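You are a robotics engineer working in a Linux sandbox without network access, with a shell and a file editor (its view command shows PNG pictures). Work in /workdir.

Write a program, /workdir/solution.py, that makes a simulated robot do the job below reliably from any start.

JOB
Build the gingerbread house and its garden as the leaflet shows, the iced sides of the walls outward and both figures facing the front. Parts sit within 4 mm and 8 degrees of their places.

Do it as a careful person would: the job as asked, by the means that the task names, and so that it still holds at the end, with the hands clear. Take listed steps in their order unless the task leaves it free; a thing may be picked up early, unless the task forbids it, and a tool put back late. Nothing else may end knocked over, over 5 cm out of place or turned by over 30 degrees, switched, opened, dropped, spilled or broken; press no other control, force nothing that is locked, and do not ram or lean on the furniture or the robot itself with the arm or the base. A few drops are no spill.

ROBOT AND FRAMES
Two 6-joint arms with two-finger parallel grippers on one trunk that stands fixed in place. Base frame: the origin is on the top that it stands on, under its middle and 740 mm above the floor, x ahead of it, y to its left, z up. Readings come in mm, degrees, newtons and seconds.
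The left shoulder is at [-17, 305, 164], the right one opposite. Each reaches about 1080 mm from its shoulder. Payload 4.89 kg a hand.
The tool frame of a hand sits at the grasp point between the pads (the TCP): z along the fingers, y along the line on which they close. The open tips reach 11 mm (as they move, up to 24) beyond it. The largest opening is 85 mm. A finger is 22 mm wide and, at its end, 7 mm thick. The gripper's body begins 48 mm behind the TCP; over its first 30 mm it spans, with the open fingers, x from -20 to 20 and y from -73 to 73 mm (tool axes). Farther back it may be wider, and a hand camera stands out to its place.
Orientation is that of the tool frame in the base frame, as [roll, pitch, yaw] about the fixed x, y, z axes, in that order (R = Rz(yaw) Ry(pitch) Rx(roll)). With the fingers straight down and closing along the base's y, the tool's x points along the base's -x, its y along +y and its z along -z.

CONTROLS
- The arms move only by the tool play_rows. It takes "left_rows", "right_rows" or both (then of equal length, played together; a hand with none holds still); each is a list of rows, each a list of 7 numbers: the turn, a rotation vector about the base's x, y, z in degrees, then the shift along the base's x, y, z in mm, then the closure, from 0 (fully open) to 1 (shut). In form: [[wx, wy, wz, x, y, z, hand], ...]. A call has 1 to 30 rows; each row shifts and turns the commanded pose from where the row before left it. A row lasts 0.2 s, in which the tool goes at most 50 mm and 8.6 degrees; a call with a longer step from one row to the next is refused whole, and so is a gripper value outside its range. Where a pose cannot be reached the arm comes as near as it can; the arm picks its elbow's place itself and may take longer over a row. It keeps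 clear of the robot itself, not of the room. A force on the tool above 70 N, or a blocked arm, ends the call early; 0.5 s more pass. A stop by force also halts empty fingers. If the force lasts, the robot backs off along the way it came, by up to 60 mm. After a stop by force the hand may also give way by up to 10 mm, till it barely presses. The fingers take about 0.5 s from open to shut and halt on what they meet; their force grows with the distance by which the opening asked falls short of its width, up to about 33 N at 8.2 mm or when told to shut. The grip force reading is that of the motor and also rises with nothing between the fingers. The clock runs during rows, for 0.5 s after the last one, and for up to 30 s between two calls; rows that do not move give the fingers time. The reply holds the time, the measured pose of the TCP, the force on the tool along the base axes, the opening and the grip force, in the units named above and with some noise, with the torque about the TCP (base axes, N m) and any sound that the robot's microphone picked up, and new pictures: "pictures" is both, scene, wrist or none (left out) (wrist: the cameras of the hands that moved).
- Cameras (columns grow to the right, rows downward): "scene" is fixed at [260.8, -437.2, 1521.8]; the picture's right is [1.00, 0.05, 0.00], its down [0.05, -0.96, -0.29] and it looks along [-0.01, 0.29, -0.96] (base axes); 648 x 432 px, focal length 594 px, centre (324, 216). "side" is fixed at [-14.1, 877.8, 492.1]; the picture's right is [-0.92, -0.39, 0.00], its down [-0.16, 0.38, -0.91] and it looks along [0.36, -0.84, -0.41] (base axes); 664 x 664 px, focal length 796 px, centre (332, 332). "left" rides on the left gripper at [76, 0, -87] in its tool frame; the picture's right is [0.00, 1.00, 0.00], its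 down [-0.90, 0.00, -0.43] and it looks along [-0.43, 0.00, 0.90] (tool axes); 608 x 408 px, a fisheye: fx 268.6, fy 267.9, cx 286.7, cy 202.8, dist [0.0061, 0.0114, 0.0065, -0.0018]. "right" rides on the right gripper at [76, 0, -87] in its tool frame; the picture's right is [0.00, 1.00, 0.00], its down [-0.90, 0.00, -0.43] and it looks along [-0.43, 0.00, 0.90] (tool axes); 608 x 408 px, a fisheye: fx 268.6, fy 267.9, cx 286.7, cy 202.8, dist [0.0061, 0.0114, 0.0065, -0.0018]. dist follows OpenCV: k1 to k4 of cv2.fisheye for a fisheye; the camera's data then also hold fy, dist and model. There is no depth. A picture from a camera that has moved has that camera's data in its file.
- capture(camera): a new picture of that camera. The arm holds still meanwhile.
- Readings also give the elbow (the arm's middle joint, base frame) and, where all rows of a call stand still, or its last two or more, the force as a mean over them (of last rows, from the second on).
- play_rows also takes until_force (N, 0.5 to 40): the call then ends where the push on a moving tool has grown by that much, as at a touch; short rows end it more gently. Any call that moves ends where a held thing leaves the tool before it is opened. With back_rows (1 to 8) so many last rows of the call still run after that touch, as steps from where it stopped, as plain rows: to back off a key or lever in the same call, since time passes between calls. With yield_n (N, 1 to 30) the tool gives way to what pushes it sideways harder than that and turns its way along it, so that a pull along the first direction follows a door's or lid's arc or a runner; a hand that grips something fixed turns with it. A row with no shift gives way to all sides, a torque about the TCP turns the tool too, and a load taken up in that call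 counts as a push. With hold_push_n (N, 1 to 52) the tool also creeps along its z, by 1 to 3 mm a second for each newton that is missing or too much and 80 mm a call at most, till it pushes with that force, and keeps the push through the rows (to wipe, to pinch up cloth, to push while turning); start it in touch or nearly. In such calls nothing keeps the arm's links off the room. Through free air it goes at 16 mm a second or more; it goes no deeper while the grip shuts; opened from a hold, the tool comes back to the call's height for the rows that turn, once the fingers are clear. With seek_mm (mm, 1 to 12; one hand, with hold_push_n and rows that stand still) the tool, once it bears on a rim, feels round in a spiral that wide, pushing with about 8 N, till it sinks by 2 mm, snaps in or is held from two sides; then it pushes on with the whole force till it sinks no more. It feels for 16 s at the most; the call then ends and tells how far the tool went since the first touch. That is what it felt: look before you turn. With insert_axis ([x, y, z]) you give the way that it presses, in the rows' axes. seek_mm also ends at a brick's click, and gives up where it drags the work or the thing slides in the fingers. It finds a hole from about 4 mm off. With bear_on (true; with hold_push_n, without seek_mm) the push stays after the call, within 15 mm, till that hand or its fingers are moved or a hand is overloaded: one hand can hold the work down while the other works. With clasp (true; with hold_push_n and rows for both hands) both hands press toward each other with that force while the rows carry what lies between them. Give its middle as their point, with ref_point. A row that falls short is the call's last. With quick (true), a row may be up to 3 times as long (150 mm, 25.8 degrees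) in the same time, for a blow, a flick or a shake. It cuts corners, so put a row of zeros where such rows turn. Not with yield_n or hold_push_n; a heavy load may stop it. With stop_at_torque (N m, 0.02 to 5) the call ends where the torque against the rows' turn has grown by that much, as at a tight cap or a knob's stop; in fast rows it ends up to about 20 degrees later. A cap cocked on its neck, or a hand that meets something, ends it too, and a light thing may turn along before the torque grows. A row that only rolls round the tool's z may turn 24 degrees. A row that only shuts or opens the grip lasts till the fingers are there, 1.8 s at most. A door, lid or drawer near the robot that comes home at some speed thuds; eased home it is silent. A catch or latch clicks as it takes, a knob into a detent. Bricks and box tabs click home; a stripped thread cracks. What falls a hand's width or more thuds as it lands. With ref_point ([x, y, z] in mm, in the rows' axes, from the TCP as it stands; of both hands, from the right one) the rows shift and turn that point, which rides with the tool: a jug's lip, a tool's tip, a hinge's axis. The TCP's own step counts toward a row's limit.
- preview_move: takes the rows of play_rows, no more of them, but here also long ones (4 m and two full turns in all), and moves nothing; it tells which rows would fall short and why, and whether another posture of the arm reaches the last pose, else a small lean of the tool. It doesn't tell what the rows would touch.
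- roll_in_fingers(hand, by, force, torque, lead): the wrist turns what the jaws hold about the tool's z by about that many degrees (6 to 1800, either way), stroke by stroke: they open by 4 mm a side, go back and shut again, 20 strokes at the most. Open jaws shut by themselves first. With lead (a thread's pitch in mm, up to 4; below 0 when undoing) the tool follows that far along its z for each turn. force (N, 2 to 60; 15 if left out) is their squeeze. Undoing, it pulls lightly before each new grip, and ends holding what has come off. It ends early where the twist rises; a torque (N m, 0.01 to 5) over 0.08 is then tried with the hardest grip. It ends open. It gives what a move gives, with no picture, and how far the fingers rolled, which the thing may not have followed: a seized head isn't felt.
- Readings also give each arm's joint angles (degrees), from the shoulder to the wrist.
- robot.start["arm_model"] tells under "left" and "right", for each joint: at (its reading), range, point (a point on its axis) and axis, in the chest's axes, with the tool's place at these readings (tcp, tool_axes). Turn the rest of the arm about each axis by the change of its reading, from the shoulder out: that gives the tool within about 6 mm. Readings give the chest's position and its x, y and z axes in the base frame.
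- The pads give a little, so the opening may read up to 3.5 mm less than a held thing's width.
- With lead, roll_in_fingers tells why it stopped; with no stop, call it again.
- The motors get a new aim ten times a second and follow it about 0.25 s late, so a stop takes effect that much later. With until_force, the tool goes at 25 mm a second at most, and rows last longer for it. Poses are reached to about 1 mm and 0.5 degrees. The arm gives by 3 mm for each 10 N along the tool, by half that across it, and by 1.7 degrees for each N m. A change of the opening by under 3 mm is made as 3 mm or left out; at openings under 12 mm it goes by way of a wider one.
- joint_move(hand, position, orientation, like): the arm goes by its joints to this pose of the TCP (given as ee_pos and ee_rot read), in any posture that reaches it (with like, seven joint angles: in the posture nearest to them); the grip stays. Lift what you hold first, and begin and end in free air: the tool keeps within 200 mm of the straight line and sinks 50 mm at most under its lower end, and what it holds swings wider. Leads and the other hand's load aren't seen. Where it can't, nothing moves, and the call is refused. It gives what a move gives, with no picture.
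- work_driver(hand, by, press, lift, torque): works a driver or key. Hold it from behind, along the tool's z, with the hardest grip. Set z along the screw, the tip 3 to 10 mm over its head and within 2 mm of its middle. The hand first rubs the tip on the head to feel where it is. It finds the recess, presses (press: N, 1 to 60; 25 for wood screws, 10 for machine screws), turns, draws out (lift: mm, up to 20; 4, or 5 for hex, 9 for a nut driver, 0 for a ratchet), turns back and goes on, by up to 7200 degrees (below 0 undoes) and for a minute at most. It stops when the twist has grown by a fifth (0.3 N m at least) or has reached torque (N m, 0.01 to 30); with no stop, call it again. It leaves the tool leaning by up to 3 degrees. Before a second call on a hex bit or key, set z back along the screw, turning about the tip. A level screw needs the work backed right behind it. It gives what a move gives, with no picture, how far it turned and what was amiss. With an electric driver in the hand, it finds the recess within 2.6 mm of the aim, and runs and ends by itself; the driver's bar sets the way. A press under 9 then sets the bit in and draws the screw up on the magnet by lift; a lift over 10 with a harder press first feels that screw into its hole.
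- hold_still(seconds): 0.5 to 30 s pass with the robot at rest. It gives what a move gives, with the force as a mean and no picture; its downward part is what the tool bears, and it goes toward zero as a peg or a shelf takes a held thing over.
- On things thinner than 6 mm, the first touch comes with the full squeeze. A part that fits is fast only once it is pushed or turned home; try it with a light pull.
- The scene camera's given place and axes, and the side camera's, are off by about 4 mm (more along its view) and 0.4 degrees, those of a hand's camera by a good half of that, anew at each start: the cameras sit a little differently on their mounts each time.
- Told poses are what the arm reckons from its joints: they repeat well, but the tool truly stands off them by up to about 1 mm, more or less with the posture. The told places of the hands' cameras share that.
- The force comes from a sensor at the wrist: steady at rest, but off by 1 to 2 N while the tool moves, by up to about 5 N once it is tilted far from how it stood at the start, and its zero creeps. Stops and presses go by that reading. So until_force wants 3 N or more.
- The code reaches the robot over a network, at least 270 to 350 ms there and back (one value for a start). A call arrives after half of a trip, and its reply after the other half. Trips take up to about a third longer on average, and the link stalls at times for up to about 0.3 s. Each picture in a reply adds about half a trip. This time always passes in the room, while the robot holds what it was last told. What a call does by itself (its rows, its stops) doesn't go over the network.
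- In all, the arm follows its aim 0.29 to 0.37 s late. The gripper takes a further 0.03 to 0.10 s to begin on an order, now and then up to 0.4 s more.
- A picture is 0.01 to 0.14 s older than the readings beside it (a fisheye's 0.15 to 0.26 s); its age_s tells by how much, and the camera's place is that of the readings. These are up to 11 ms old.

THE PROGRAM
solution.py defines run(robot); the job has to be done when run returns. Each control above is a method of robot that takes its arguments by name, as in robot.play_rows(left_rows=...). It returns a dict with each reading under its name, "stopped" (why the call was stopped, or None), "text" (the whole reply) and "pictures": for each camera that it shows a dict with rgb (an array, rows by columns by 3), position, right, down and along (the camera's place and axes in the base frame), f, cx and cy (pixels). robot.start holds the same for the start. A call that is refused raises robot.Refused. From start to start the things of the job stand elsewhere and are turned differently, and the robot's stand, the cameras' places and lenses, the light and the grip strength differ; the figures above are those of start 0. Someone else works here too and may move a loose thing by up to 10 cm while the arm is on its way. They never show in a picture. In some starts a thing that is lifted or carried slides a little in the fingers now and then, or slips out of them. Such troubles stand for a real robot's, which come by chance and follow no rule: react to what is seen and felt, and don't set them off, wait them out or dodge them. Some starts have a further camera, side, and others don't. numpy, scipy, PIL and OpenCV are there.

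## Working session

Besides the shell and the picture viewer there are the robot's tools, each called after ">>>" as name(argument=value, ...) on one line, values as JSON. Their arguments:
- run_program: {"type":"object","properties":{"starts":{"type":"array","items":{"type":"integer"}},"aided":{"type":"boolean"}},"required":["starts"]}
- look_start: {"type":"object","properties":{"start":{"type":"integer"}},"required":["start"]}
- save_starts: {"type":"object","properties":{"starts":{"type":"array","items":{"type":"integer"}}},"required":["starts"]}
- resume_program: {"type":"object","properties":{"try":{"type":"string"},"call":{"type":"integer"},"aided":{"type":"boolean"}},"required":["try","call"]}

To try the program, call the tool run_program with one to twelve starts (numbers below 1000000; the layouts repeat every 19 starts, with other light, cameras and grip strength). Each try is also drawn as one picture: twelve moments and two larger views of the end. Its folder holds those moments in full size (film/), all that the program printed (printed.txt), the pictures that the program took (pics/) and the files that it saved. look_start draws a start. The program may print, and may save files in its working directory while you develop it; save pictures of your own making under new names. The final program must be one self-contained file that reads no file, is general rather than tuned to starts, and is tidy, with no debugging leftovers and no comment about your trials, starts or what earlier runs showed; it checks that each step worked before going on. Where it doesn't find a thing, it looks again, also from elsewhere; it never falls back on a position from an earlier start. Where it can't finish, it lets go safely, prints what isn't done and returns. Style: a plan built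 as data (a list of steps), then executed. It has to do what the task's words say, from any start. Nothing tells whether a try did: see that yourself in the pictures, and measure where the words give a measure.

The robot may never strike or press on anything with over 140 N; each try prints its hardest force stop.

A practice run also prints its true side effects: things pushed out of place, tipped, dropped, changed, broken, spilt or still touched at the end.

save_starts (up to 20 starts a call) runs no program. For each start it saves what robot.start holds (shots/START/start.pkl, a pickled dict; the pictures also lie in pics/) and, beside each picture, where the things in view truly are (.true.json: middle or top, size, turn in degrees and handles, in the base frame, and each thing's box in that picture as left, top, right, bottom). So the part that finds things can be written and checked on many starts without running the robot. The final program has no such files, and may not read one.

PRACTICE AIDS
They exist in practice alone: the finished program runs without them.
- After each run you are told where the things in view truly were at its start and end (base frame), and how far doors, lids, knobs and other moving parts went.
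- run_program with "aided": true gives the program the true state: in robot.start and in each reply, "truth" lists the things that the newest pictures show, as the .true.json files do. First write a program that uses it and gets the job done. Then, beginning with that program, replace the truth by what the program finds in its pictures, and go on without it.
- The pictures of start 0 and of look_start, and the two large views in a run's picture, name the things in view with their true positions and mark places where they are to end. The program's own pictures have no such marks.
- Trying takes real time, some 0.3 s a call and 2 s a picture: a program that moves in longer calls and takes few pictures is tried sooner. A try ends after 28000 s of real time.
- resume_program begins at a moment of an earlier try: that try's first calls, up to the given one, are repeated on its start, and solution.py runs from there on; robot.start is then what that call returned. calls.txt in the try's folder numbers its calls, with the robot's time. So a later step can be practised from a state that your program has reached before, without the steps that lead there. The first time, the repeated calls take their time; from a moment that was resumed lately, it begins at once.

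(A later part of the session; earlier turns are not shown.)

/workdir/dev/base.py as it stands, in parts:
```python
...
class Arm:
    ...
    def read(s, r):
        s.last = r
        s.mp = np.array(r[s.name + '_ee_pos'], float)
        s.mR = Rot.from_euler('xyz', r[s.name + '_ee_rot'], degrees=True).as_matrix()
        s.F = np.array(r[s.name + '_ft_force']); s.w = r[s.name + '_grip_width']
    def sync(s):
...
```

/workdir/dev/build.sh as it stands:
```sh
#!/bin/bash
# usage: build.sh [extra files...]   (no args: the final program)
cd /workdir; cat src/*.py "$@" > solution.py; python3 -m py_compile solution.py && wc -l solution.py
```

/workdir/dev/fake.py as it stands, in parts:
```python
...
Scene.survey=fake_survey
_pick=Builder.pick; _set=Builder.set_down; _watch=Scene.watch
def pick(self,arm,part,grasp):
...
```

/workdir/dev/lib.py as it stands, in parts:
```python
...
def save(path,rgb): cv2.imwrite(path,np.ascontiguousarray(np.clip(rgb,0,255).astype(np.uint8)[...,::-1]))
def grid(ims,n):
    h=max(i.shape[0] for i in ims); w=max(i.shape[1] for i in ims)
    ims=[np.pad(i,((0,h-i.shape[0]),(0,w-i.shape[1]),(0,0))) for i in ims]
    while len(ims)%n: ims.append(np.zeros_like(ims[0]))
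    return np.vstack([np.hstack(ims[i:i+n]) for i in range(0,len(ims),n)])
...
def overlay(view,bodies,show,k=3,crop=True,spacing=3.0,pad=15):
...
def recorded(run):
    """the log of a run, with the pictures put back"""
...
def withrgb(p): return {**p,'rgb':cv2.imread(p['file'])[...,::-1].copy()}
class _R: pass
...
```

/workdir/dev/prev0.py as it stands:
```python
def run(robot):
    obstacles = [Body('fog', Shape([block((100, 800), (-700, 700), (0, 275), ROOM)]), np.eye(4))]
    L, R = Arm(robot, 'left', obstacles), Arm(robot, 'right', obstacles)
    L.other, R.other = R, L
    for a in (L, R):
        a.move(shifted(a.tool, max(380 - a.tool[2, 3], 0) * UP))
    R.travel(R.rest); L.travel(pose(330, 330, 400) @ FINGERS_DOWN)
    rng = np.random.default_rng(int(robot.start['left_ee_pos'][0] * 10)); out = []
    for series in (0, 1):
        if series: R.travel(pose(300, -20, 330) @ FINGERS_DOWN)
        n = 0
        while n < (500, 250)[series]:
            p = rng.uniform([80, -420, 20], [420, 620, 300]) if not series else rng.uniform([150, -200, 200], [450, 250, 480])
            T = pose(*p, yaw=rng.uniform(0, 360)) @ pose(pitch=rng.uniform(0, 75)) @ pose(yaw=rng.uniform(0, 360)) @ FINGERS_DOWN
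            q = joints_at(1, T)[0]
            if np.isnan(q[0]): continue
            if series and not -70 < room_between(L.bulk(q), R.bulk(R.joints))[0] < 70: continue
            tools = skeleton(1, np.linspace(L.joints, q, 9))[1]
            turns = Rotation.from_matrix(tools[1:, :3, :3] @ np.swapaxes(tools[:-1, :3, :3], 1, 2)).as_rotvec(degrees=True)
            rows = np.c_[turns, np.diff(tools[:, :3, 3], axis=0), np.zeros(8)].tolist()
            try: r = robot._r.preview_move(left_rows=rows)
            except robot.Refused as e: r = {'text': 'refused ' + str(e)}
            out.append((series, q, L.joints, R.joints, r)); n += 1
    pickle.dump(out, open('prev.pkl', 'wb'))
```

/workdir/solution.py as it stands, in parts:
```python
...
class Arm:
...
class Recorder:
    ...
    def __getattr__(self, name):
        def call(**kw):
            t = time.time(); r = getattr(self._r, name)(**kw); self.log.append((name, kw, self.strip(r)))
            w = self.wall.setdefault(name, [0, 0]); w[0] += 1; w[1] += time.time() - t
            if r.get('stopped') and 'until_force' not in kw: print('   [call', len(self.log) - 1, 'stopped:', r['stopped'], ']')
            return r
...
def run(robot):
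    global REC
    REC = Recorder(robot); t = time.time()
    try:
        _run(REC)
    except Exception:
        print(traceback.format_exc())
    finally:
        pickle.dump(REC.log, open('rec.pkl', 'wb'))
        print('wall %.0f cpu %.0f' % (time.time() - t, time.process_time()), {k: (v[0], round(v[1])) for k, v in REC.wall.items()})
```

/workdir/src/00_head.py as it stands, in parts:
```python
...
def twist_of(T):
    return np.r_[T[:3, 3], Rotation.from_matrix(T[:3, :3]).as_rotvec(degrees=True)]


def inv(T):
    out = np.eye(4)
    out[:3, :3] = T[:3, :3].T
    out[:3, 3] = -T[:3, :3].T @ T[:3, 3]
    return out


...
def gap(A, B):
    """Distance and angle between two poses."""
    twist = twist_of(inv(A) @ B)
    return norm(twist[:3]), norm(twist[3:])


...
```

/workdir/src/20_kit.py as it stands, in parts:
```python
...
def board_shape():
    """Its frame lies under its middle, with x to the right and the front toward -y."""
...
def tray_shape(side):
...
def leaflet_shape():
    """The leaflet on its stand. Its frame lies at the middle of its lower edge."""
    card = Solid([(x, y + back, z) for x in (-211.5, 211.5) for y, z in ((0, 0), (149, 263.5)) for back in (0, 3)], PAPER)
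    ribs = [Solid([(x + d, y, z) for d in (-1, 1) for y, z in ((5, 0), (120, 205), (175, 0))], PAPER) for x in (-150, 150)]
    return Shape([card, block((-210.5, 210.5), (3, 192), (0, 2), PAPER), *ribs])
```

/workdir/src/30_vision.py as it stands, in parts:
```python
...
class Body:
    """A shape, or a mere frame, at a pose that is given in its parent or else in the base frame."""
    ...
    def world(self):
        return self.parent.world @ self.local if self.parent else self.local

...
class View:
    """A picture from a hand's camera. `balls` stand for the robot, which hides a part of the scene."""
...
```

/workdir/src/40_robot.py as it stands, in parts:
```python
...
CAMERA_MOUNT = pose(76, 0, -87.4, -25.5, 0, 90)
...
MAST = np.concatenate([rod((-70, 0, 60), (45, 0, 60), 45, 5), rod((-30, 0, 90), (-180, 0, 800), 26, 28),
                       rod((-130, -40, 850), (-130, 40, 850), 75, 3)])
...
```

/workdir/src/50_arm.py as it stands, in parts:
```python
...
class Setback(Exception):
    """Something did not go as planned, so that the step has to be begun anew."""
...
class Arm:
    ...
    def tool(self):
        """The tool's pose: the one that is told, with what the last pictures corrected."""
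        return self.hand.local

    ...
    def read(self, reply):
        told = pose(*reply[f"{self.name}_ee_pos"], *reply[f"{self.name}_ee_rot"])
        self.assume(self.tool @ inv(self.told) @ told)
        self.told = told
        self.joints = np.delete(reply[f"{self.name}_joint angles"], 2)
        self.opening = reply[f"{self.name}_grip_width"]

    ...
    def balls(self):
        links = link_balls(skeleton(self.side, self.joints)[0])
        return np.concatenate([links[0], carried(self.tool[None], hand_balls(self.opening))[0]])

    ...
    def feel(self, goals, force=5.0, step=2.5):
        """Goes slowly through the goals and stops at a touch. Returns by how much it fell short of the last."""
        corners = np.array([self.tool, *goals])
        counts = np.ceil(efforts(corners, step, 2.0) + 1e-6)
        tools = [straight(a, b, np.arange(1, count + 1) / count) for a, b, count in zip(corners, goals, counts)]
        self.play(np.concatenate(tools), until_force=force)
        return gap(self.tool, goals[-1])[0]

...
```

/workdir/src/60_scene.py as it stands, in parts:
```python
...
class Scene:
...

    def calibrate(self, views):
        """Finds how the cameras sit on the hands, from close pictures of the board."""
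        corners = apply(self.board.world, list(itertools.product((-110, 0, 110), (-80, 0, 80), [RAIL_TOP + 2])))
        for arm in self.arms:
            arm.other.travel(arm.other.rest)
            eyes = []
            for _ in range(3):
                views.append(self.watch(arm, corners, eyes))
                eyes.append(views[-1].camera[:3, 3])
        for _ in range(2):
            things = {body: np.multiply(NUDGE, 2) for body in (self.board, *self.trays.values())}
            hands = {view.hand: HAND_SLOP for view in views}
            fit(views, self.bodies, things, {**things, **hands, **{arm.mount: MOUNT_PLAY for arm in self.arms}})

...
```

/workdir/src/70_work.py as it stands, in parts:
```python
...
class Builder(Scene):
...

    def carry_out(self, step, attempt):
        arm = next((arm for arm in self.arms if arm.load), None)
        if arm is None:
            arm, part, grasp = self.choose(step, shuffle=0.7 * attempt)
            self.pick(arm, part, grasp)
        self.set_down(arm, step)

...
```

```bash
cd /workdir && cat > dev/rec.py <<'EOF'


import pickle, time, traceback
np.set_printoptions(suppress=True, linewidth=200)
LOGF = None
def show6(T):
    return np.r_[T[:3,3],Rotation.from_matrix(T[:3,:3]).as_euler('xyz',degrees=True)].round(1)
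def LOG(*a):
    print(f'[{len(REC.log)-1} p{REC.npic} t{REC.now:.0f}]', *a, file=LOGF, flush=True)
class Recorder:
    def __init__(self, robot):
        self._r = robot; self.Refused = robot.Refused; self.start = robot.start; self.log = [('start', {}, self.strip(robot.start))]; self.wall = {}; self.now = 0; self.npic = 0; self.states = []
    def strip(self, r):
        r = dict(r)
        if 'pictures' in r: r['pictures'] = {c: {k: v for k, v in p.items() if k != 'rgb'} for c, p in r['pictures'].items()}
        return r
    def __getattr__(self, name):
        def call(**kw):
            t = time.time(); r = getattr(self._r, name)(**kw); self.log.append((name, kw, self.strip(r)))
            w = self.wall.setdefault(name, [0, 0]); w[0] += 1; w[1] += time.time() - t
            self.now = r.get('time', self.now); self.npic += len(r.get('pictures', {}))
            h = 'left' if 'left_rows' in kw else 'right'
            if r.get('stopped'): LOG('   stopped:', r['stopped'], r.get(h + '_ft_force'))
            elif 'until_force' in kw: LOG('   felt', r.get(h + '_ft_force'))
            for line in r.get('text', '').splitlines():
                if 'sound' in line.lower() or 'heard' in line.lower(): LOG('   ', line[:200])
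            return r
        return call
def snapshot(self):
    return dict(call=len(REC.log) - 1, bodies=[(b.name, b.world.copy(), b.parent.name if b.parent else None) for b in self.bodies],
                mounts={a.name: a.mount.local for a in self.arms}, tools={a.name: a.tool for a in self.arms},
                placed={s.name: self.parts.index(p) for s, p in getattr(self, 'placed', {}).items()})
def _wrap(cls, name, after=None, before=None):
    f = getattr(cls, name, None)
    if f is None: return
    def g(self, *a, **k):
        t = time.process_time(); b = before(self, *a, **k) if before else None
        r = f(self, *a, **k)
        if after: after(self, r, b, time.process_time() - t, *a, **k)
        return r
    setattr(cls, name, g)
def _m0(self, views, play, *a, **k): return {b: b.local for b in play}
def _m1(self, r, b, cpu, views, play, *a, **k):
    LOG('   fit', len(views), '; '.join(f'{x.name} {r[x].share:.2f}/{r[x].expected:.0f} {twist_of(inv(b[x]) @ x.local).round(1) if x in b else ""}' for x in r), f'cpu {cpu:.1f}')
    REC.states.append(snapshot(self))
_wrap(Scene, 'measure', _m1, _m0)
def _s1(self, r, b, cpu, *a, **k):
    LOG('survey lost', [x.name for x in r], f'cpu {cpu:.0f}'); REC.states.append(snapshot(self))
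    for x in self.bodies:
        if not x.parent: LOG('      ', x.name, show6(x.world))
_wrap(Scene, 'survey', _s1)
_wrap(Scene, 'calibrate', lambda self, r, b, cpu, *a: LOG('mounts', [twist_of(inv(CAMERA_MOUNT) @ x.mount.local).round(2) for x in self.arms], 'board', show6(self.board.world)))
_wrap(Builder, 'carry_out', None, lambda self, step, *a: LOG('STEP', step.name, *a))
_wrap(Builder, 'pick', lambda self, r, b, cpu, arm, *a: LOG('  picked, width', arm.opening), lambda self, arm, part, grasp: LOG('  pick', arm.name, part.name, show6(part.world), 'tool in part', show6(grasp.tool)))
_wrap(Builder, 'set_down', lambda self, r, b, cpu, arm, step, *a: LOG('  placed, off by', twist_of(inv(step.place) @ self.placed[step].local).round(1)))
_wrap(Arm, 'feel', lambda self, r, b, cpu, *a, **k: LOG('   feel short', round(r, 1)))
_init = Setback.__init__
def _si(self, *a): _init(self, *a); LOG('SETBACK', *a)
Setback.__init__ = _si
_run = run
def run(robot):
    global REC, LOGF
    LOGF = open('log.txt', 'w'); REC = Recorder(robot); t = time.time()
    try:
        _run(REC)
    except Exception:
        print(traceback.format_exc()[-700:]); LOG(traceback.format_exc())
    finally:
        pickle.dump(REC.log, open('rec.pkl', 'wb')); pickle.dump(REC.states, open('states.pkl', 'wb'))
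        LOG('wall %.0f cpu %.0f' % (time.time() - t, time.process_time()), {k: (v[0], round(v[1])) for k, v in REC.wall.items()})
EOF
dev/build.sh dev/rec.py; export OMP_NUM_THREADS=1; timeout 500 python3 dev/fake.py 0 2 17 11
```

```text
1604 solution.py
orange lollipop: there is no way to bring the orange lollipop to its place
orange lollipop: there is no way to bring the orange lollipop to its place
orange lollipop: there is no way to bring the orange lollipop to its place
purple lollipop: there is no way to bring the purple lollipop to its place
purple lollipop: there is no way to bring the purple lollipop to its place
purple lollipop: there is no way to bring the purple lollipop to its place
right fence: there is no way to bring the fence to its place
right fence: there is no way to bring the fence to its place
right fence: there is no way to bring the fence to its place
0 sim 937s cpu 23 gabl:L0 gabl:R0 wall:L0 wall:R0 roof:R0 roof:L12 cand:R0 fork:L0 fork:R0 poin:L0 poin:R0 ging:L12 snow:R12 fenc:R24
front gable: there is no free way for the left arm
left pointed tree half: there is no free way for the right arm
purple lollipop: there is no way to bring the purple lollipop to its place
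purple lollipop: there is no way to bring the purple lollipop to its place
purple lollipop: there is no way to bring the purple lollipop to its place
right fence: there is no way to bring the fence to its place
right fence: there is no way to bring the fence to its place
right fence: there is no way to bring the fence to its place
2 sim 996s cpu 28 gabl:L0 gabl:R0 wall:L0 wall:R0 roof:L0 roof:L24 cand:R0 fork:L0 fork:R0 poin:L0 poin:R0 ging:L12 snow:R12 oran:L9 fenc:R24
front gable: there is no free way for the right arm
FAILED there is no free way for the left arm
17 sim 131s cpu 5 gabl:L0 gabl:L0
back gable: there is no free way for the right arm
front gable: there is no free way for the left arm
front gable: there is no free way for the left arm
orange lollipop: the right hand finds no place to look from
orange lollipop: there is no free way for the right arm
purple lollipop: there is no way to bring the purple lollipop to its place
purple lollipop: there is no way to bring the purple lollipop to its place
purple lollipop: there is no way to bring the purple lollipop to its place
11 sim 1090s cpu 57 gabl:L0 gabl:R0 wall:L0 wall:R0 roof:L0 roof:R0 cand:R0 fork:L0 fork:R0 poin:L0 poin:R0 ging:L12 snow:R12 oran:L2 fenc:L36 fenc:R12
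```

>>> run_program(starts=[0,2,11], aided=true)

```text
start 0: the program ran to its end; ended at 587 s after 199 calls; force stops 0; side effects: gb wall1 is still touched; picture: runs/007_start0/film.png
truly, at the start (base frame, mm): iced house board middle [269.0, 64.0, 13.0], turned -5.0 degrees; gingerbread gable middle [365.0, 278.0, 60.0], turned -92.0 degrees; gingerbread gable middle [335.0, -189.0, 60.0], turned -89.0 degrees; gingerbread wall middle [318.0, 258.0, 36.0], turned -92.0 degrees; gingerbread wall middle [289.0, -168.0, 36.0], turned -89.0 degrees; forked tree half middle [321.0, 342.0, 38.0], turned -92.0 degrees; forked tree half middle [290.0, -251.0, 38.0], turned -89.0 degrees; pointed tree half middle [369.0, 390.0, 46.0], turned -92.0 degrees; pointed tree half middle [336.0, -301.0, 46.0], turned -89.0 degrees; gingerbread man middle [323.0, 404.0, 40.0], turned -92.0 degrees; snowman biscuit middle [290.0, -313.0, 41.0], turned -89.0 degrees; biscuit fence middle [218.0, 391.0, 26.0], turned -92.0 degrees; biscuit fence middle [186.0, -299.0, 26.0], turned -89.0 degrees; gingerbread roof panel middle [211.0, 279.0, 20.0], turned -92.0 degrees; lollipop middle [263.0, 415.0, 18.0], turned 163.0 degrees; gingerbread roof panel middle [181.0, -187.0, 20.0], turned -89.0 degrees
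truly, at the end (base frame, mm): iced house board middle [270.0, 64.0, 13.0], turned -5.0 degrees; gingerbread gable middle [277.0, 147.0, 64.0], turned 174.0 degrees; gingerbread gable middle [268.0, 33.0, 68.0], turned -7.0 degrees; gingerbread wall middle [228.0, 105.0, 40.0], turned -95.0 degrees; gingerbread wall middle [329.0, -599.0, 368.0], turned -180.0 degrees; forked tree half middle [321.0, 342.0, 38.0], turned -92.0 degrees; forked tree half middle [289.0, -252.0, 38.0], turned -89.0 degrees; pointed tree half middle [368.0, 390.0, 46.0], turned -92.0 degrees; pointed tree half middle [336.0, -301.0, 46.0], turned -89.0 degrees; gingerbread man middle [323.0, 404.0, 40.0], turned -92.0 degrees; snowman biscuit middle [290.0, -313.0, 41.0], turned -89.0 degrees; biscuit fence middle [218.0, 391.0, 26.0], turned -92.0 degrees; biscuit fence middle [186.0, -299.0, 26.0], turned -89.0 degrees; gingerbread roof panel middle [211.0, 279.0, 20.0], turned -92.0 degrees; lollipop middle [260.0, 418.0, 20.0], turned 153.0 degrees; gingerbread roof panel middle [181.0, -187.0, 20.0], turned -89.0 degrees
front gable: the gable does not sit in the fingers as it did
front gable: the gable does not sit in the fingers as it did
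left wall: the wall does not sit in the fingers as it did
right wall: the wall does not sit in the fingers as it did
^^^^^^^
  File "solution.py", line 1458, in check_load
    raise Setback(f"the {part.name} does not sit in the fingers as it did")
<run_path>.Setback: the wall does not sit in the fingers as it did

During handling of the above exception, another exception occurred:

Traceback (most recent call last):
  File "solution.py", line 1599, in run
    _run(REC)
    ~~~~^^^^^
  File "solution.py", line 1532, in run
    builder.recover()
    ~~~~~~~~~~~~~~~^^
  File "solution.py", line 1517, in recover
    self.take_stock()
    ~~~~~~~~~~~~~~~^^
  File "solution.py", line 1296, in take_stock
    raise Setback("not found: " + ", ".join(body.name for body in lost))
<run_path>.Setback: not found: gable

start 2: the program ran to its end; ended at 794 s after 254 calls; force stops 0; side effects: gb roof1 broken; picture: runs/007_start2/film.png
truly, at the start (base frame, mm): iced house board middle [255.0, 100.0, 13.0], turned -90.0 degrees; gingerbread gable middle [348.0, 333.0, 60.0], turned -93.0 degrees; gingerbread gable middle [347.0, -143.0, 60.0], turned -90.0 degrees; gingerbread wall middle [300.0, 314.0, 36.0], turned -93.0 degrees; gingerbread wall middle [301.0, -121.0, 36.0], turned -90.0 degrees; forked tree half middle [305.0, 398.0, 38.0], turned -93.0 degrees; forked tree half middle [301.0, -205.0, 38.0], turned -90.0 degrees; pointed tree half middle [353.0, 445.0, 46.0], turned -93.0 degrees; pointed tree half middle [347.0, -255.0, 46.0], turned -90.0 degrees; gingerbread man middle [308.0, 459.0, 40.0], turned -93.0 degrees; snowman biscuit middle [301.0, -267.0, 41.0], turned -90.0 degrees; biscuit fence middle [203.0, 449.0, 26.0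], turned -93.0 degrees; biscuit fence middle [197.0, -251.0, 26.0], turned -90.0 degrees; gingerbread roof panel middle [194.0, 337.0, 20.0], turned -93.0 degrees; lollipop middle [255.0, 454.0, 37.0], turned -93.0 degrees; gingerbread roof panel middle [176.0, -123.0, 20.0], turned -95.0 degrees
truly, at the end (base frame, mm): iced house board middle [258.0, 101.0, 13.0], turned -89.0 degrees; gingerbread gable middle [342.0, 101.0, 64.0], turned 91.0 degrees; gingerbread gable middle [246.0, 100.0, 64.0], turned -89.0 degrees; gingerbread wall middle [293.0, 147.0, 40.0], turned -179.0 degrees; gingerbread wall middle [295.0, 55.0, 40.0], turned 2.0 degrees; forked tree half middle [305.0, 398.0, 38.0], turned -93.0 degrees; forked tree half middle [301.0, -205.0, 38.0], turned -90.0 degrees; pointed tree half middle [354.0, 445.0, 46.0], turned -93.0 degrees; pointed tree half middle [347.0, -255.0, 46.0], turned -90.0 degrees; gingerbread man middle [308.0, 459.0, 40.0], turned -93.0 degrees; snowman biscuit middle [301.0, -267.0, 41.0], turned -90.0 degrees; biscuit fence middle [204.0, 449.0, 26.0], turned -93.0 degrees; biscuit fence middle [197.0, -251.0, 26.0], turned -90.0 degrees; gingerbread roof panel middle [194.0, 337.0, 20.0], turned -93.0 degrees; lollipop middle [255.0, 454.0, 37.0], turned -93.0 degrees; gingerbread roof panel middle [439.0, 405.0, 12.0], turned -16.0 degrees
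front gable: there is no free way for the left arm
left roof panel: the roof panel does not sit in the fingers as it did
left roof panel: the roof panel does not sit in the fingers as it did
left roof panel: the roof panel does not sit in the fingers as it did
right roof panel: the roof panel does not sit in the fingers as it did
right roof panel: the roof panel does not sit in the fingers as it did
right roof panel: the roof panel has slipped out of the fingers
play(tools)
  File "solution.py", line 1108, in play
    raise Setback(f"the {self.load.name} has slipped out of the fingers")
<run_path>.Setback: the roof panel has slipped out of the fingers

During handling of the above exception, another exception occurred:

Traceback (most recent call last):
  File "solution.py", line 1599, in run
    _run(REC)
    ~~~~^^^^^
  File "solution.py", line 1532, in run
    builder.recover()
    ~~~~~~~~~~~~~~~^^
  File "solution.py", line 1517, in recover
    self.take_stock()
    ~~~~~~~~~~~~~~~^^
  File "solution.py", line 1296, in take_stock
    raise Setback("not found: " + ", ".join(body.name for body in lost))
<run_path>.Setback: not found: roof panel

start 11: the program ran to its end; ended at 714 s after 236 calls; force stops 0; side effects: none; picture: runs/007_start11/film.png
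truly, at the start (base frame, mm): iced house board middle [294.0, 51.0, 13.0], turned -92.0 degrees; gingerbread gable middle [388.0, 297.0, 60.0], turned -89.0 degrees; gingerbread gable middle [380.0, -194.0, 60.0], turned -89.0 degrees; gingerbread wall middle [343.0, 274.0, 36.0], turned -89.0 degrees; gingerbread wall middle [334.0, -172.0, 36.0], turned -89.0 degrees; forked tree half middle [340.0, 358.0, 38.0], turned -89.0 degrees; forked tree half middle [335.0, -256.0, 38.0], turned -89.0 degrees; pointed tree half middle [385.0, 409.0, 46.0], turned -89.0 degrees; pointed tree half middle [382.0, -306.0, 46.0], turned -89.0 degrees; gingerbread man middle [339.0, 420.0, 40.0], turned -89.0 degrees; snowman biscuit middle [336.0, -318.0, 41.0], turned -89.0 degrees; biscuit fence middle [235.0, 401.0, 26.0], turned -89.0 degrees; biscuit fence middle [232.0, -304.0, 26.0], turned -89.0 degrees; gingerbread roof panel middle [234.0, 289.0, 20.0], turned -89.0 degrees; lollipop middle [287.0, 410.0, 37.0], turned -89.0 degrees; gingerbread roof panel middle [226.0, -192.0, 20.0], turned -89.0 degrees
truly, at the end (base frame, mm): iced house board middle [294.0, 51.0, 13.0], turned -92.0 degrees; gingerbread gable middle [393.0, 48.0, 62.0], turned 88.0 degrees; gingerbread gable middle [282.0, 52.0, 64.0], turned -92.0 degrees; gingerbread wall middle [332.0, 96.0, 40.0], turned 178.0 degrees; gingerbread wall middle [375.0, -395.0, 3.0], turned -88.0 degrees; forked tree half middle [340.0, 357.0, 38.0], turned -89.0 degrees; forked tree half middle [335.0, -256.0, 38.0], turned -89.0 degrees; pointed tree half middle [385.0, 409.0, 46.0], turned -89.0 degrees; pointed tree half middle [382.0, -306.0, 46.0], turned -89.0 degrees; gingerbread man middle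 [338.0, 419.0, 40.0], turned -89.0 degrees; snowman biscuit middle [336.0, -318.0, 41.0], turned -89.0 degrees; biscuit fence middle [235.0, 401.0, 26.0], turned -89.0 degrees; biscuit fence middle [232.0, -304.0, 26.0], turned -89.0 degrees; gingerbread roof panel middle [234.0, 289.0, 20.0], turned -89.0 degrees; lollipop middle [286.0, 410.0, 37.0], turned -89.0 degrees; gingerbread roof panel middle [227.0, -192.0, 20.0], turned -89.0 degrees
right wall: the wall does not sit in the fingers as it did
right wall: the wall does not sit in the fingers as it did
right wall: the wall does not go into its place
left roof panel: the left hand finds no place to look from
left roof panel: the left hand finds no place to look from
left roof panel: there is no free way for the left arm
k
    views = self.overview(spread=min(30 * attempt, 50))
  File "solution.py", line 1241, in overview
    arm.travel(goal, WIDE_OPEN)
    ~~~~~~~~~~^^^^^^^^^^^^^^^^^
  File "solution.py", line 1169, in travel
    self.other.travel(self.other.rest, insist=False)
    ~~~~~~~~~~~~~~~~~^^^^^^^^^^^^^^^^^^^^^^^^^^^^^^^
  File "solution.py", line 1179, in travel
    self.arrive(skeleton(self.side, rows)[1])
    ~~~~~~~~~~~^^^^^^^^^^^^^^^^^^^^^^^^^^^^^^
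  File "solution.py", line 1114, in arrive
    stopped = self.play(tools)
  File "solution.py", line 1108, in play
    raise Setback(f"the {self.load.name} has slipped out of the fingers")
<run_path>.Setback: the wall has slipped out of the fingers
```

```bash
cd /workdir && cut -c1-260 runs/007_start0/log.txt | head -120
```

```text
[10 p4 t28] survey lost [] cpu 62
[10 p4 t28]        board [269.7  64.9   0.    0.   -0.   -5. ]
[10 p4 t28]        tray [274.3 323.4  -0.   -0.   -0.  -91.9]
[10 p4 t28]        tray [ 243.8 -231.3   -0.    -0.     0.   -89.3]
[10 p4 t28]        leaflet [463.3  31.8   0.    0.    0.  -87.5]
[10 p4 t28]        roof panel [211.2 279.8   8.1   0.9  -0.1 -91.9]
[10 p4 t28]        roof panel [ 181.6 -186.     7.7   -0.7   -0.3   90.5]
[10 p4 t28]        candy stick [ 245.2 -193.7   12.9    0.     0.4   90.6]
[10 p4 t28]        orange lollipop [267.9 433.7  16.2  90.1   0.2 163.2]
[10 p4 t28]        purple lollipop [ 258.1 -315.7   16.6   89.9   -0.3  136.2]
[24 p10 t98] mounts [array([ 0.51, -0.91,  4.62, -0.17,  0.05, -0.01]), array([ 0.78, -1.32,  1.8 , -0.02, -0.08, -0.3 ])] board [269.6  64.5  -0.3   0.1  -0.1  -5. ]
[24 p10 t98] STEP back gable 0
[24 p10 t98]   pick left gable [364.9 279.    8.4   0.   -0.1 -91.9] tool in part [ -0.    0.  101.9 180.    0.  180. ]
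[26 p11 t110]    fit 1 tray 0.64/531 [ 0.9  0.1 -0.   0.  -0.   0.1]; gable 0.83/83 [ 0.2 -0.2 -0.1 -0.   0.1 -0.1] cpu 0.1
[28 p12 t113]    fit 2 tray 0.62/1116 [-0.  -0.1 -0.   0.  -0.   0. ]; gable 0.81/177 [-0.1  0.1 -0.2  0.  -0.  -0. ] cpu 0.3
[30 p12 t118]    felt [0.3, 0.2, -0.2]
[30 p12 t118]    feel short 0.5
[32 p12 t123]   picked, width 4.8
[37 p14 t134]    fit 2 board 0.87/2564 [-0.  -0.1  0.  -0.   0.   0. ]; gable 0.62/287 [-0.  -0.5 -0.6  0.2 -0.   0.3] cpu 0.7
[40 p16 t137]    fit 2 board 0.87/2216 [ 0.1 -0.1  0.  -0.  -0.  -0. ]; gable 0.59/264 [-0.4 -0.4  0.  -0.3  0.4  0. ] cpu 0.7
[42 p16 t143]    felt [0.0, 0.7, -1.4]
[42 p16 t143]    feel short 0.4
[44 p18 t143]    fit 2 board 0.87/2176 [-0.1  0.2 -0.  -0.   0.  -0. ]; gable 0.55/221 [ 0.5 -0.1  0.1 -0.1 -0.6 -0.1] cpu 0.7
[48 p20 t149]    fit 2 board 0.87/2163 [ 0. -0.  0. -0. -0.  0.]; gable 0.58/258 [-0.1 -0.9 -0.9 -0.5 -0.2 -0.2] cpu 0.6
[48 p20 t149]   placed, off by [-0.1 -0.9 -0.9 -0.5 -0.2 -0.2]
[48 p20 t149] STEP front gable 0
[48 p20 t149]   pick right gable [ 335.5 -189.2    8.3    0.     0.1  -89.3] tool in part [ -0.    0.  101.9 180.    0.  180. ]
[50 p21 t154]    fit 1 tray 0.77/512 [-0.7 -0.8  0.   0.   0.   0. ]; gable 0.87/80 [ 0.6 -0.1  0.1 -0.3 -0.1 -0.1] cpu 0.1
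[52 p22 t157]    fit 2 tray 0.77/1057 [-0.3  0.4  0.   0.   0.   0. ]; gable 0.86/172 [ 0.1 -0.1  0.1 -0.  -0.1 -0. ] cpu 0.3
[54 p22 t163]    felt [-0.3, -0.1, 0.7]
[54 p22 t163]    feel short 1.2
[56 p22 t167]   picked, width 5.6
[62 p24 t186]    fit 2 board 0.87/2405 [-0.2  0.1  0.  -0.  -0.  -0. ]; gable 0.46/247 [-0.7 -0.2 -0.7  0.5 -0.2  0.2]; gable 0.33/401  cpu 0.8
[62 p24 t186] SETBACK the gable does not sit in the fingers as it did
[71 p28 t213] survey lost [] cpu 3
[71 p28 t213]        board [269.5  64.6   0.1   0.1  -0.1  -5. ]
[71 p28 t213]        tray [274.  323.2   0.3   0.   -0.1 -91.9]
[71 p28 t213]        tray [ 243.8 -231.7    0.2    0.     0.1  -89.3]
[71 p28 t213]        leaflet [463.4  31.7   0.1   0.    0.  -87.5]
[71 p28 t213]        roof panel [210.9 279.7   7.9   1.   -0.1 -91.9]
[71 p28 t213]        roof panel [ 181.7 -186.6    8.    -0.8   -0.3   90.6]
[71 p28 t213]        candy stick [ 245.1 -193.7   13.     0.     0.4   90.7]
[71 p28 t213]        orange lollipop [267.5 434.2  17.3  91.7   0.3 161.5]
[71 p28 t213]        purple lollipop [ 258.2 -316.2   16.8   90.1   -0.3  136.2]
[71 p28 t213] STEP front gable 1
[77 p30 t237]    fit 2 board 0.86/2415 [-0.2 -0.1  0.   0.  -0.   0.1]; gable 0.50/228 [-0.3 -0.   0.  -0.1  0.5  0.1]; gable 0.38/376  cpu 0.8
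[77 p30 t237] SETBACK the gable does not sit in the fingers as it did
[86 p34 t264] survey lost [] cpu 3
[86 p34 t264]        board [269.7  64.6   0.2   0.1  -0.1  -5.1]
[86 p34 t264]        tray [274.2 323.2   0.2   0.   -0.1 -91.9]
[86 p34 t264]        tray [ 243.8 -231.6    0.2    0.     0.1  -89.4]
[86 p34 t264]        leaflet [463.4  31.6   0.1   0.    0.  -87.5]
[86 p34 t264]        roof panel [211.  279.8   7.7   1.1  -0.  -91.9]
[86 p34 t264]        roof panel [ 181.9 -186.6    8.    -1.    -0.2   90.6]
[86 p34 t264]        candy stick [ 245.2 -193.7   13.     0.     0.4   90.8]
[86 p34 t264]        orange lollipop [267.5 434.3  17.4  92.2   0.3 161.8]
[86 p34 t264]        purple lollipop [ 258.4 -316.3   16.8   90.    -0.3  136. ]
[86 p34 t264] STEP front gable 2
[92 p36 t288]    fit 2 board 0.86/2418 [-0.4 -0.   0.   0.   0.   0. ]; gable 0.52/228 [-0.3 -0.1  0.6 -0.2  0.   0.2]; gable 0.37/379  cpu 0.8
[95 p38 t292]    fit 2 board 0.84/2278 [-0.   0.1 -0.   0.  -0.   0. ]; gable 0.56/223 [ 1.2 -0.2 -1.  -0.1 -0.1 -0.1]; gable 0.37/390  cpu 0.8
[98 p40 t295]    fit 2 board 0.84/2313 [ 0.1 -0.   0.  -0.  -0.   0. ]; gable 0.55/225 [-0.3 -0.1 -0.3  0.  -0.2 -0.2]; gable 0.38/388  cpu 0.8
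[100 p40 t302]    felt [-0.4, 0.1, 0.2]
[100 p40 t302]    feel short 0.3
[102 p42 t302]    fit 2 board 0.83/2261 [ 0.   0.1 -0.   0.   0.  -0. ]; gable 0.57/191 [ 0.2  0.   0.  -0.  -0.  -0.1]; gable 0.39/404  cpu 0.7
[106 p44 t307]    fit 2 board 0.85/2267 [-0.1  0.  -0.  -0.   0.  -0. ]; gable 0.62/245 [ 0.2  0.3 -1.1  0.1  0.1 -0. ] cpu 0.6
[106 p44 t307]   placed, off by [ 0.2  0.3 -1.1  0.1  0.1 -0. ]
[106 p44 t307] STEP left wall 0
[106 p44 t307]   pick left wall [318.1 257.7   8.3   0.   -0.1 -91.9] tool in part [  0.   -0.   59.9 180.    0.   -0. ]
[108 p45 t315]    fit 1 board 0.91/619 [ 0.1  0.  -0.  -0.  -0.   0. ]; tray 0.68/497 [ 0. -0. -0. -0. -0. -0.]; wall 0.77/86 [-0.2 -0.1  0.   0.  -0.  -0.5] cpu 0.2
[110 p46 t318]    fit 2 board 0.90/1272 [-0.1 -0.  -0.  -0.  -0.  -0. ]; tray 0.71/1021 [-0.1 -0.   0.  -0.  -0.  -0. ]; wall 0.78/198 [-0.9 -0.5  0.1 -0.6 -0.1  0.7] cpu 0.5
[112 p46 t324]    felt [0.1, 0.7, -0.3]
[112 p46 t324]    feel short 0.6
[114 p46 t328]   picked, width 5.6
[120 p48 t346]    fit 2 board 0.85/2567 [ 0.3 -0.1 -0.   0.   0.  -0.1]; wall 0.55/125 [ 0.4 -0.2  0.5  0.3  0.8 -0.4]; gable 0.57/246 ; gable 0.42/429  cpu 0.9
[123 p50 t349]    fit 2 board 0.88/2448 [-0.  0. -0.  0.  0.  0.]; wall 0.52/131 [-0.1 -0.2  0.2 -0.1 -0.   0.1]; gable 0.59/235 ; gable 0.41/452  cpu 0.9
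[125 p50 t360]    felt [-0.3, 0.5, -0.4]
[126 p50 t361]    stopped: stopped in row 1 (left hand): the force on the tool changed by as much as was asked; the commanded pose now lies on the row's line, as far along as the tool got [-0.6, -0.2, -0.2]
[126 p50 t361]    feel short 1.6
[128 p52 t361]    fit 2 board 0.83/2157 [-0.1 -0.1 -0.  -0.  -0.   0. ]; wall 0.45/93 [-0.2 -0.  -1.4  0.  -0.2  0.4]; gable 0.52/226 ; gable 0.31/592  cpu 0.9
[128 p52 t361] SETBACK the wall does not sit in the fingers as it did
[135 p55 t380] survey lost [] cpu 2
[135 p55 t380]        board [269.6  65.   -0.1   0.1  -0.1  -5. ]
[135 p55 t380]        tray [273.8 323.7   0.2   0.   -0.1 -91.9]
[135 p55 t380]        tray [ 244.2 -231.5    0.2    0.     0.1  -89.3]
[135 p55 t380]        leaflet [463.7  31.8   0.1   0.    0.  -87.4]
[135 p55 t380]        roof panel [210.8 280.3   7.8   1.1  -0.1 -92. ]
[135 p55 t380]        roof panel [ 181.3 -187.     7.1   -0.8   -0.1   90.7]
[135 p55 t380]        candy stick [ 245.2 -193.7   12.9    0.     0.4   90.9]
[135 p55 t380]        orange lollipop [266.2 434.5  18.   95.    0.6 156.7]
[135 p55 t380]        purple lollipop [ 258.3 -316.6   17.    90.3   -0.3  135.9]
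[135 p55 t380] STEP left wall 1
[141 p57 t401]    fit 2 board 0.81/2570 [ 0.1 -0.3 -0.   0.  -0.  -0. ]; wall 0.55/125 [ 0.4 -0.1  1.  -0.1  0.1 -0.2]; gable 0.58/242 ; gable 0.40/414  cpu 0.9
[144 p59 t404]    fit 2 board 0.87/2447 [-0.1 -0.  -0.   0.   0.  -0. ]; wall 0.56/131 [ 0.  -0.3  0.1 -0.1 -0.1  0.1]; gable 0.57/235 ; gable 0.40/435  cpu 0.9
[146 p59 t415]    stopped: stopped in row 30 (left hand): the force on the tool changed by as much as was asked; the commanded pose now lies on the row's line, as far along as the tool got [-1.2, -0.3, 0.7]
[146 p59 t415]    feel short 2.0
[148 p61 t415]    fit 2 board 0.82/2139 [ 0.  0.  0. -0. -0. -0.]; wall 0.50/86 [ 0.4  0.  -1.3 -0.1  0.1  0.1]; gable 0.54/214 ; gable 0.30/576  cpu 0.9
[152 p63 t421]    fit 2 board 0.85/2410 [-0.   0.1 -0.  -0.   0.  -0. ]; wall 0.53/161 [ 0.1  0.3 -0.3 -0.1  0.1  0.2] cpu 0.6
[152 p63 t421]   placed, off by [ 0.1  0.3 -0.3 -0.1  0.1  0.2]
[152 p63 t421] STEP right wall 0
[152 p63 t421]   pick right wall [ 289.5 -167.     8.3    0.     0.1  -89.3] tool in part [  0.   -0.   59.9 180.    0.   -0. ]
[154 p64 t429]    fit 1 tray 0.70/577 [ 0.2 -0.  -0.  -0.   0.   0.1]; wall 0.83/85 [ 0.5 -0.3 -0.   0.1  0.  -0.5] cpu 0.1
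[156 p65 t432]    fit 2 tray 0.69/1214 [-0.1 -0.1 -0.  -0.   0.  -0. ]; wall 0.85/203 [-0.1 -0.3  0.  -0.3 -0.1  0.3] cpu 0.3
[158 p65 t437]    felt [-0.1, 0.5, 0.6]
[158 p65 t437]    feel short 1.2
[160 p65 t441]   picked, width 5.6
[167 p67 t469]    fit 2 board 0.80/2411 [ 0.4 -0.7  0.  -0.   0.  -0.1]; wall 0.53/136 [-0.5 -0.4  0.9  0.4  0.5 -0. ]; gable 0.39/353 ; gable 0.04/165 ; wall 0.41/231  cpu 0.8
[170 p69 t472]    fit 2 board 0.80/2412 [ 0.  0.  0. -0.  0.  0.]; wall 0.47/147 [ 0.  -0.1 -1.5  0.  -0.2  0.2]; gable 0.40/368 ; gable 0.04/151 ; wall 0.41/232  cpu 0.8
[170 p69 t472] SETBACK the wall does not sit in the fingers as it did
[182 p73 t514] survey lost ['gable'] cpu 10
[182 p73 t514]        board [269.7  64.2   0.1   0.1  -0.   -5.3]
[182 p73 t514]        tray [273.5 323.4   0.1   0.   -0.1 -91.9]
[182 p73 t514]        tray [ 243.1 -231.3    0.1   -0.     0.1  -89.2]
[182 p73 t514]        leaflet [463.2  31.6   0.2   0.    0.  -87.5]
[182 p73 t514]        roof panel [210.6 279.9   7.8   1.2  -0.  -91.9]
[182 p73 t514]        roof panel [ 181.2 -186.6    7.3   -0.9   -0.    90.8]
[182 p73 t514]        candy stick [ 244.8 -193.7   13.     0.     0.4   90.9]
[182 p73 t514]        orange lollipop [267.4 434.4  17.7  95.8   0.9 153.6]
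[182 p73 t514]        purple lollipop [ 257.8 -316.3   16.8   90.2   -0.3  135.6]
[187 p75 t540] survey lost ['gable'] cpu 6
[187 p75 t540]        board [270.   64.2   0.1   0.1  -0.   -5.2]
```

View /workdir/runs/007_start0/film.png

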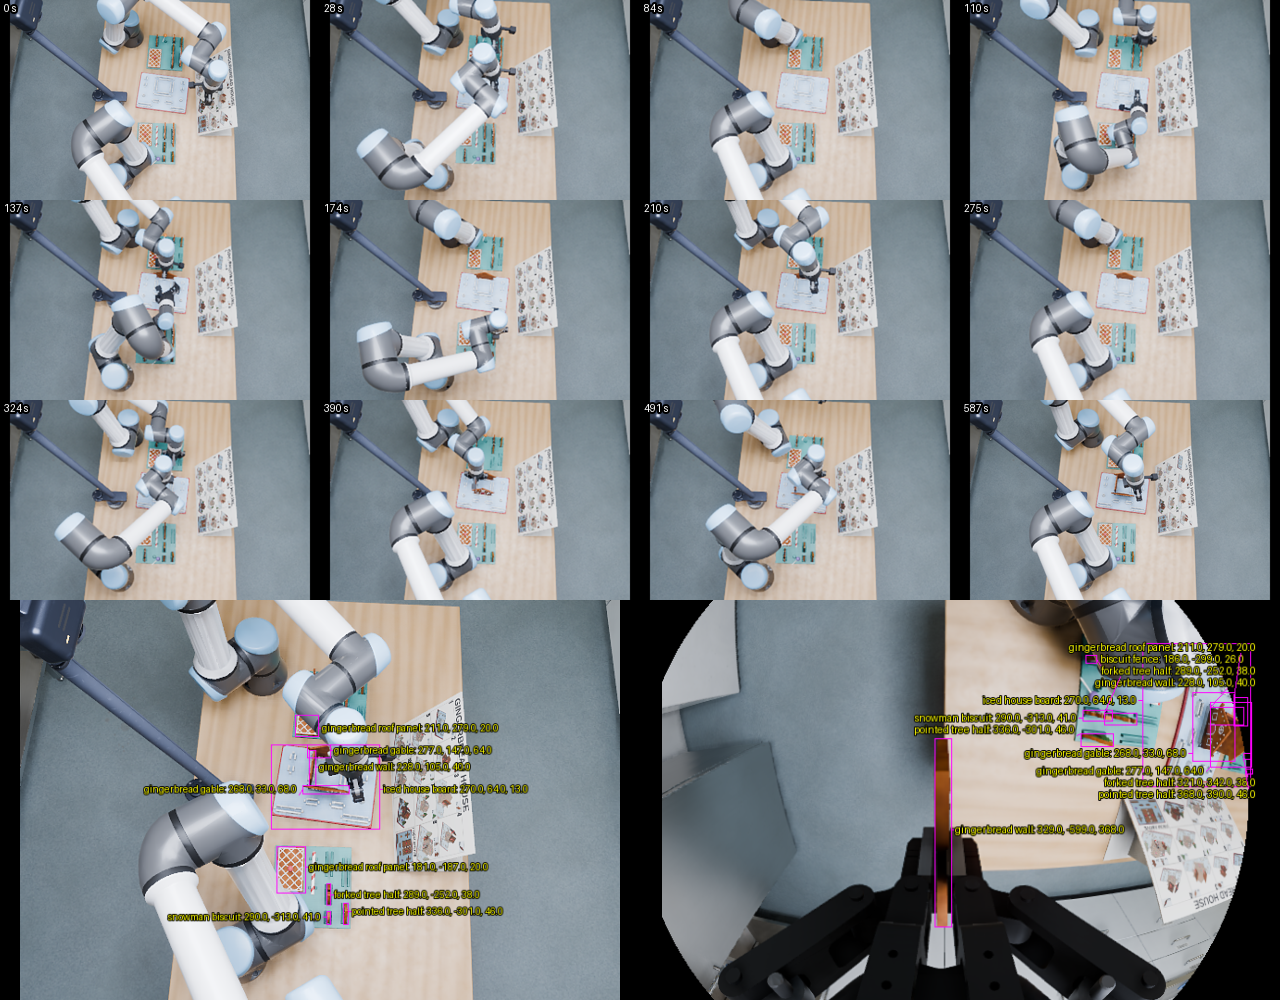

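```bash
cd /workdir && cat >> dev/lib.py <<'EOF'
SHAPES=None
def state_bodies(st):
    global SHAPES
    if SHAPES is None:
        SHAPES={k.name:k for k in globals().values() if isinstance(k,Kind)}; SHAPES['board']=board_shape(); SHAPES['leaflet']=leaflet_shape(); SHAPES[1]=tray_shape(1); SHAPES[-1]=tray_shape(-1)
    B=[]; nt=0
    for n,T,par in st['bodies']:
        if n=='tray': s=SHAPES[(-1,1)[nt]]; nt+=1
        else: s=SHAPES[n]
        b=Body(n,s.shape,T,None,s) if isinstance(s,Kind) else Body(n,s,T); b.par=par; B.append(b)
    return B
class Run:
    def __init__(s,name):
        s.dir=glob.glob(f'/workdir/runs/{name}')[0]; s.log=recorded(s.dir); s.states=pickle.load(open(s.dir+'/states.pkl','rb'))
    def state(s,call): return next((st for st in s.states if st['call']>=call),s.states[-1])
    def arms(s,call):
        rb=_R(); rb.start=s.log[0][2]; L,R=Arm(rb,'left',[]),Arm(rb,'right',[]); L.other,R.other=R,L; A={'left':L,'right':R}
        for name,kw,r in s.log[1:call+1]:
            for a in A.values():
                if a.name+'_ee_pos' in r and a.name+'_rows' in kw: a.read(r)
        return A
    def view(s,call):
        name,kw,r=s.log[call]; assert name=='capture',name; A=s.arms(call); a=A[kw['camera']]; st=s.state(call); a.mount.local=st['mounts'][a.name]
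        for x in A.values():
            if gap(x.tool,st['tools'][x.name])[0]<3: x.hand.local=st['tools'][x.name]
        return View(withrgb(r['pictures'][a.name]),a.hand,a.mount,np.concatenate([a.balls(),a.other.balls(),MAST]))
    def show(s,call,names,k=3,pad=15,near=None):
        v=s.view(call); B=state_bodies(s.state(call)); bd=next(b for b in B if b.name=='board')
        sel=[b for b in B if any(n in b.name for n in names) and (b.par in('hand','board') or b.name=='board' or near=='all')]
        return overlay(v,B,sel,k=k,pad=pad)
    def calls(s,a,b):
        for i in range(a,b+1):
            name,kw,r=s.log[i]
            if name=='capture': print(i,'capture',kw['camera'],r['pictures'][kw['camera']]['file'][-14:]); continue
            for h in('left','right'):
                if h+'_rows' in kw: print(i,h,len(kw[h+'_rows']),'t',r['time'],r[h+'_ee_pos'],r[h+'_ee_rot'],'w',r[h+'_grip_width'],'F',r[h+'_ft_force'],{k:v for k,v in kw.items() if 'rows' not in k} or '',(r['stopped'] or '')[:30])
EOF
cat > dev/a1.py <<'EOF'
exec(open('/workdir/dev/lib.py').read())
R=Run('007_start0'); R.calls(146,170)
for i in (151,152,153,155,166,167):
    print(i,[(t['name'][-6:],np.round(t.get('middle',0))) for t in R.log[i][2].get('truth',[]) if 'gable' in t['name']])
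save('/workdir/tmp/a.png',grid([R.show(c,['gable'],k=2) for c in (36,37,61,62)],2))
EOF
python3 dev/a1.py
```

```text
146 left 30 t 415.0 [228.0, 105.6, 72.9] [179.8, -0.2, -94.9] w 5.6 F [-1.2, -0.3, 0.7] {'until_force': 5.0} stopped in row 30 (left hand):
147 capture left s/178_left.png
148 capture right /179_right.png
149 left 3 t 418.5 [227.9, 105.6, 72.9] [179.8, -0.2, -94.9] w 16.0 F [-1.1, 0.2, 0.5]  
150 left 8 t 421.0 [228.1, 105.3, 117.3] [179.8, -0.2, -94.9] w 16.0 F [-0.6, -0.3, -1.2]  
151 capture left s/182_left.png
152 capture right /183_right.png
153 right 24 t 428.6 [289.7, -167.1, 158.6] [179.9, -0.1, -89.6] w 23.1 F [0.4, 0.4, 0.4]  
154 capture right /185_right.png
155 right 7 t 431.5 [288.2, -168.0, 104.0] [-179.7, 0.4, -89.6] w 23.1 F [0.0, -0.1, 0.6]  
156 capture right /187_right.png
157 right 6 t 434.3 [289.2, -168.3, 103.0] [179.8, 0.4, -89.6] w 23.1 F [-0.3, -0.1, 0.7]  
158 right 9 t 437.0 [288.2, -166.4, 68.2] [179.7, -0.2, -89.1] w 23.1 F [-0.1, 0.5, 0.6] {'until_force': 5.0} 
159 right 3 t 438.8 [288.2, -166.4, 68.2] [179.7, -0.2, -89.1] w 5.6 F [-0.1, 0.2, 0.6]  
160 right 8 t 441.2 [288.1, -166.4, 113.7] [179.7, -0.2, -89.1] w 5.6 F [0.1, 0.0, -0.2]  
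161 left 23 t 446.8 [330.1, 599.8, 400.3] [179.9, 0.3, 179.7] w 16.0 F [-0.3, 0.3, 0.5]  
162 right 29 t 453.5 [319.0, 95.1, 190.6] [179.7, -0.8, 85.4] w 5.6 F [-0.2, 0.0, -0.2]  
163 right 6 t 455.6 [318.2, 94.9, 161.0] [179.6, -0.3, 85.4] w 5.6 F [-0.1, 0.6, 0.3]  
164 capture right /196_right.png
165 left 30 t 465.5 [210.7, 253.8, 293.7] [-163.6, -32.5, 0.0] w 85.2 F [0.4, -1.3, 1.9]  
166 left 13 t 469.0 [170.2, 148.1, 132.9] [-144.0, -31.2, -55.8] w 85.2 F [-1.7, -2.9, 2.7]  
167 capture left s/200_left.png
168 right 6 t 472.3 [318.2, 94.7, 146.2] [179.7, -0.7, 84.9] w 5.6 F [-0.1, 0.3, 0.4]  
169 capture right /202_right.png
170 capture left s/203_left.png
151 [(' gable', np.int64(0)), (' gable', np.int64(0))]
152 [(' gable', np.int64(0)), (' gable', np.int64(0))]
153 [(' gable', np.int64(0)), (' gable', np.int64(0))]
155 [(' gable', np.int64(0)), (' gable', np.int64(0))]
166 [(' gable', np.int64(0)), (' gable', np.int64(0))]
167 [(' gable', np.int64(0)), (' gable', np.int64(0))]Traceback (most recent call last):
  File "/workdir/dev/a1.py", line 5, in <module>
    save('/workdir/tmp/a.png',grid([R.show(c,['gable'],k=2) for c in (36,37,61,62)],2))
                                    ~~~~~~^^^^^^^^^^^^^^^^^
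  File "<string>", line 130, in show
  File "<string>", line 125, in view
AssertionError: play_rows
```

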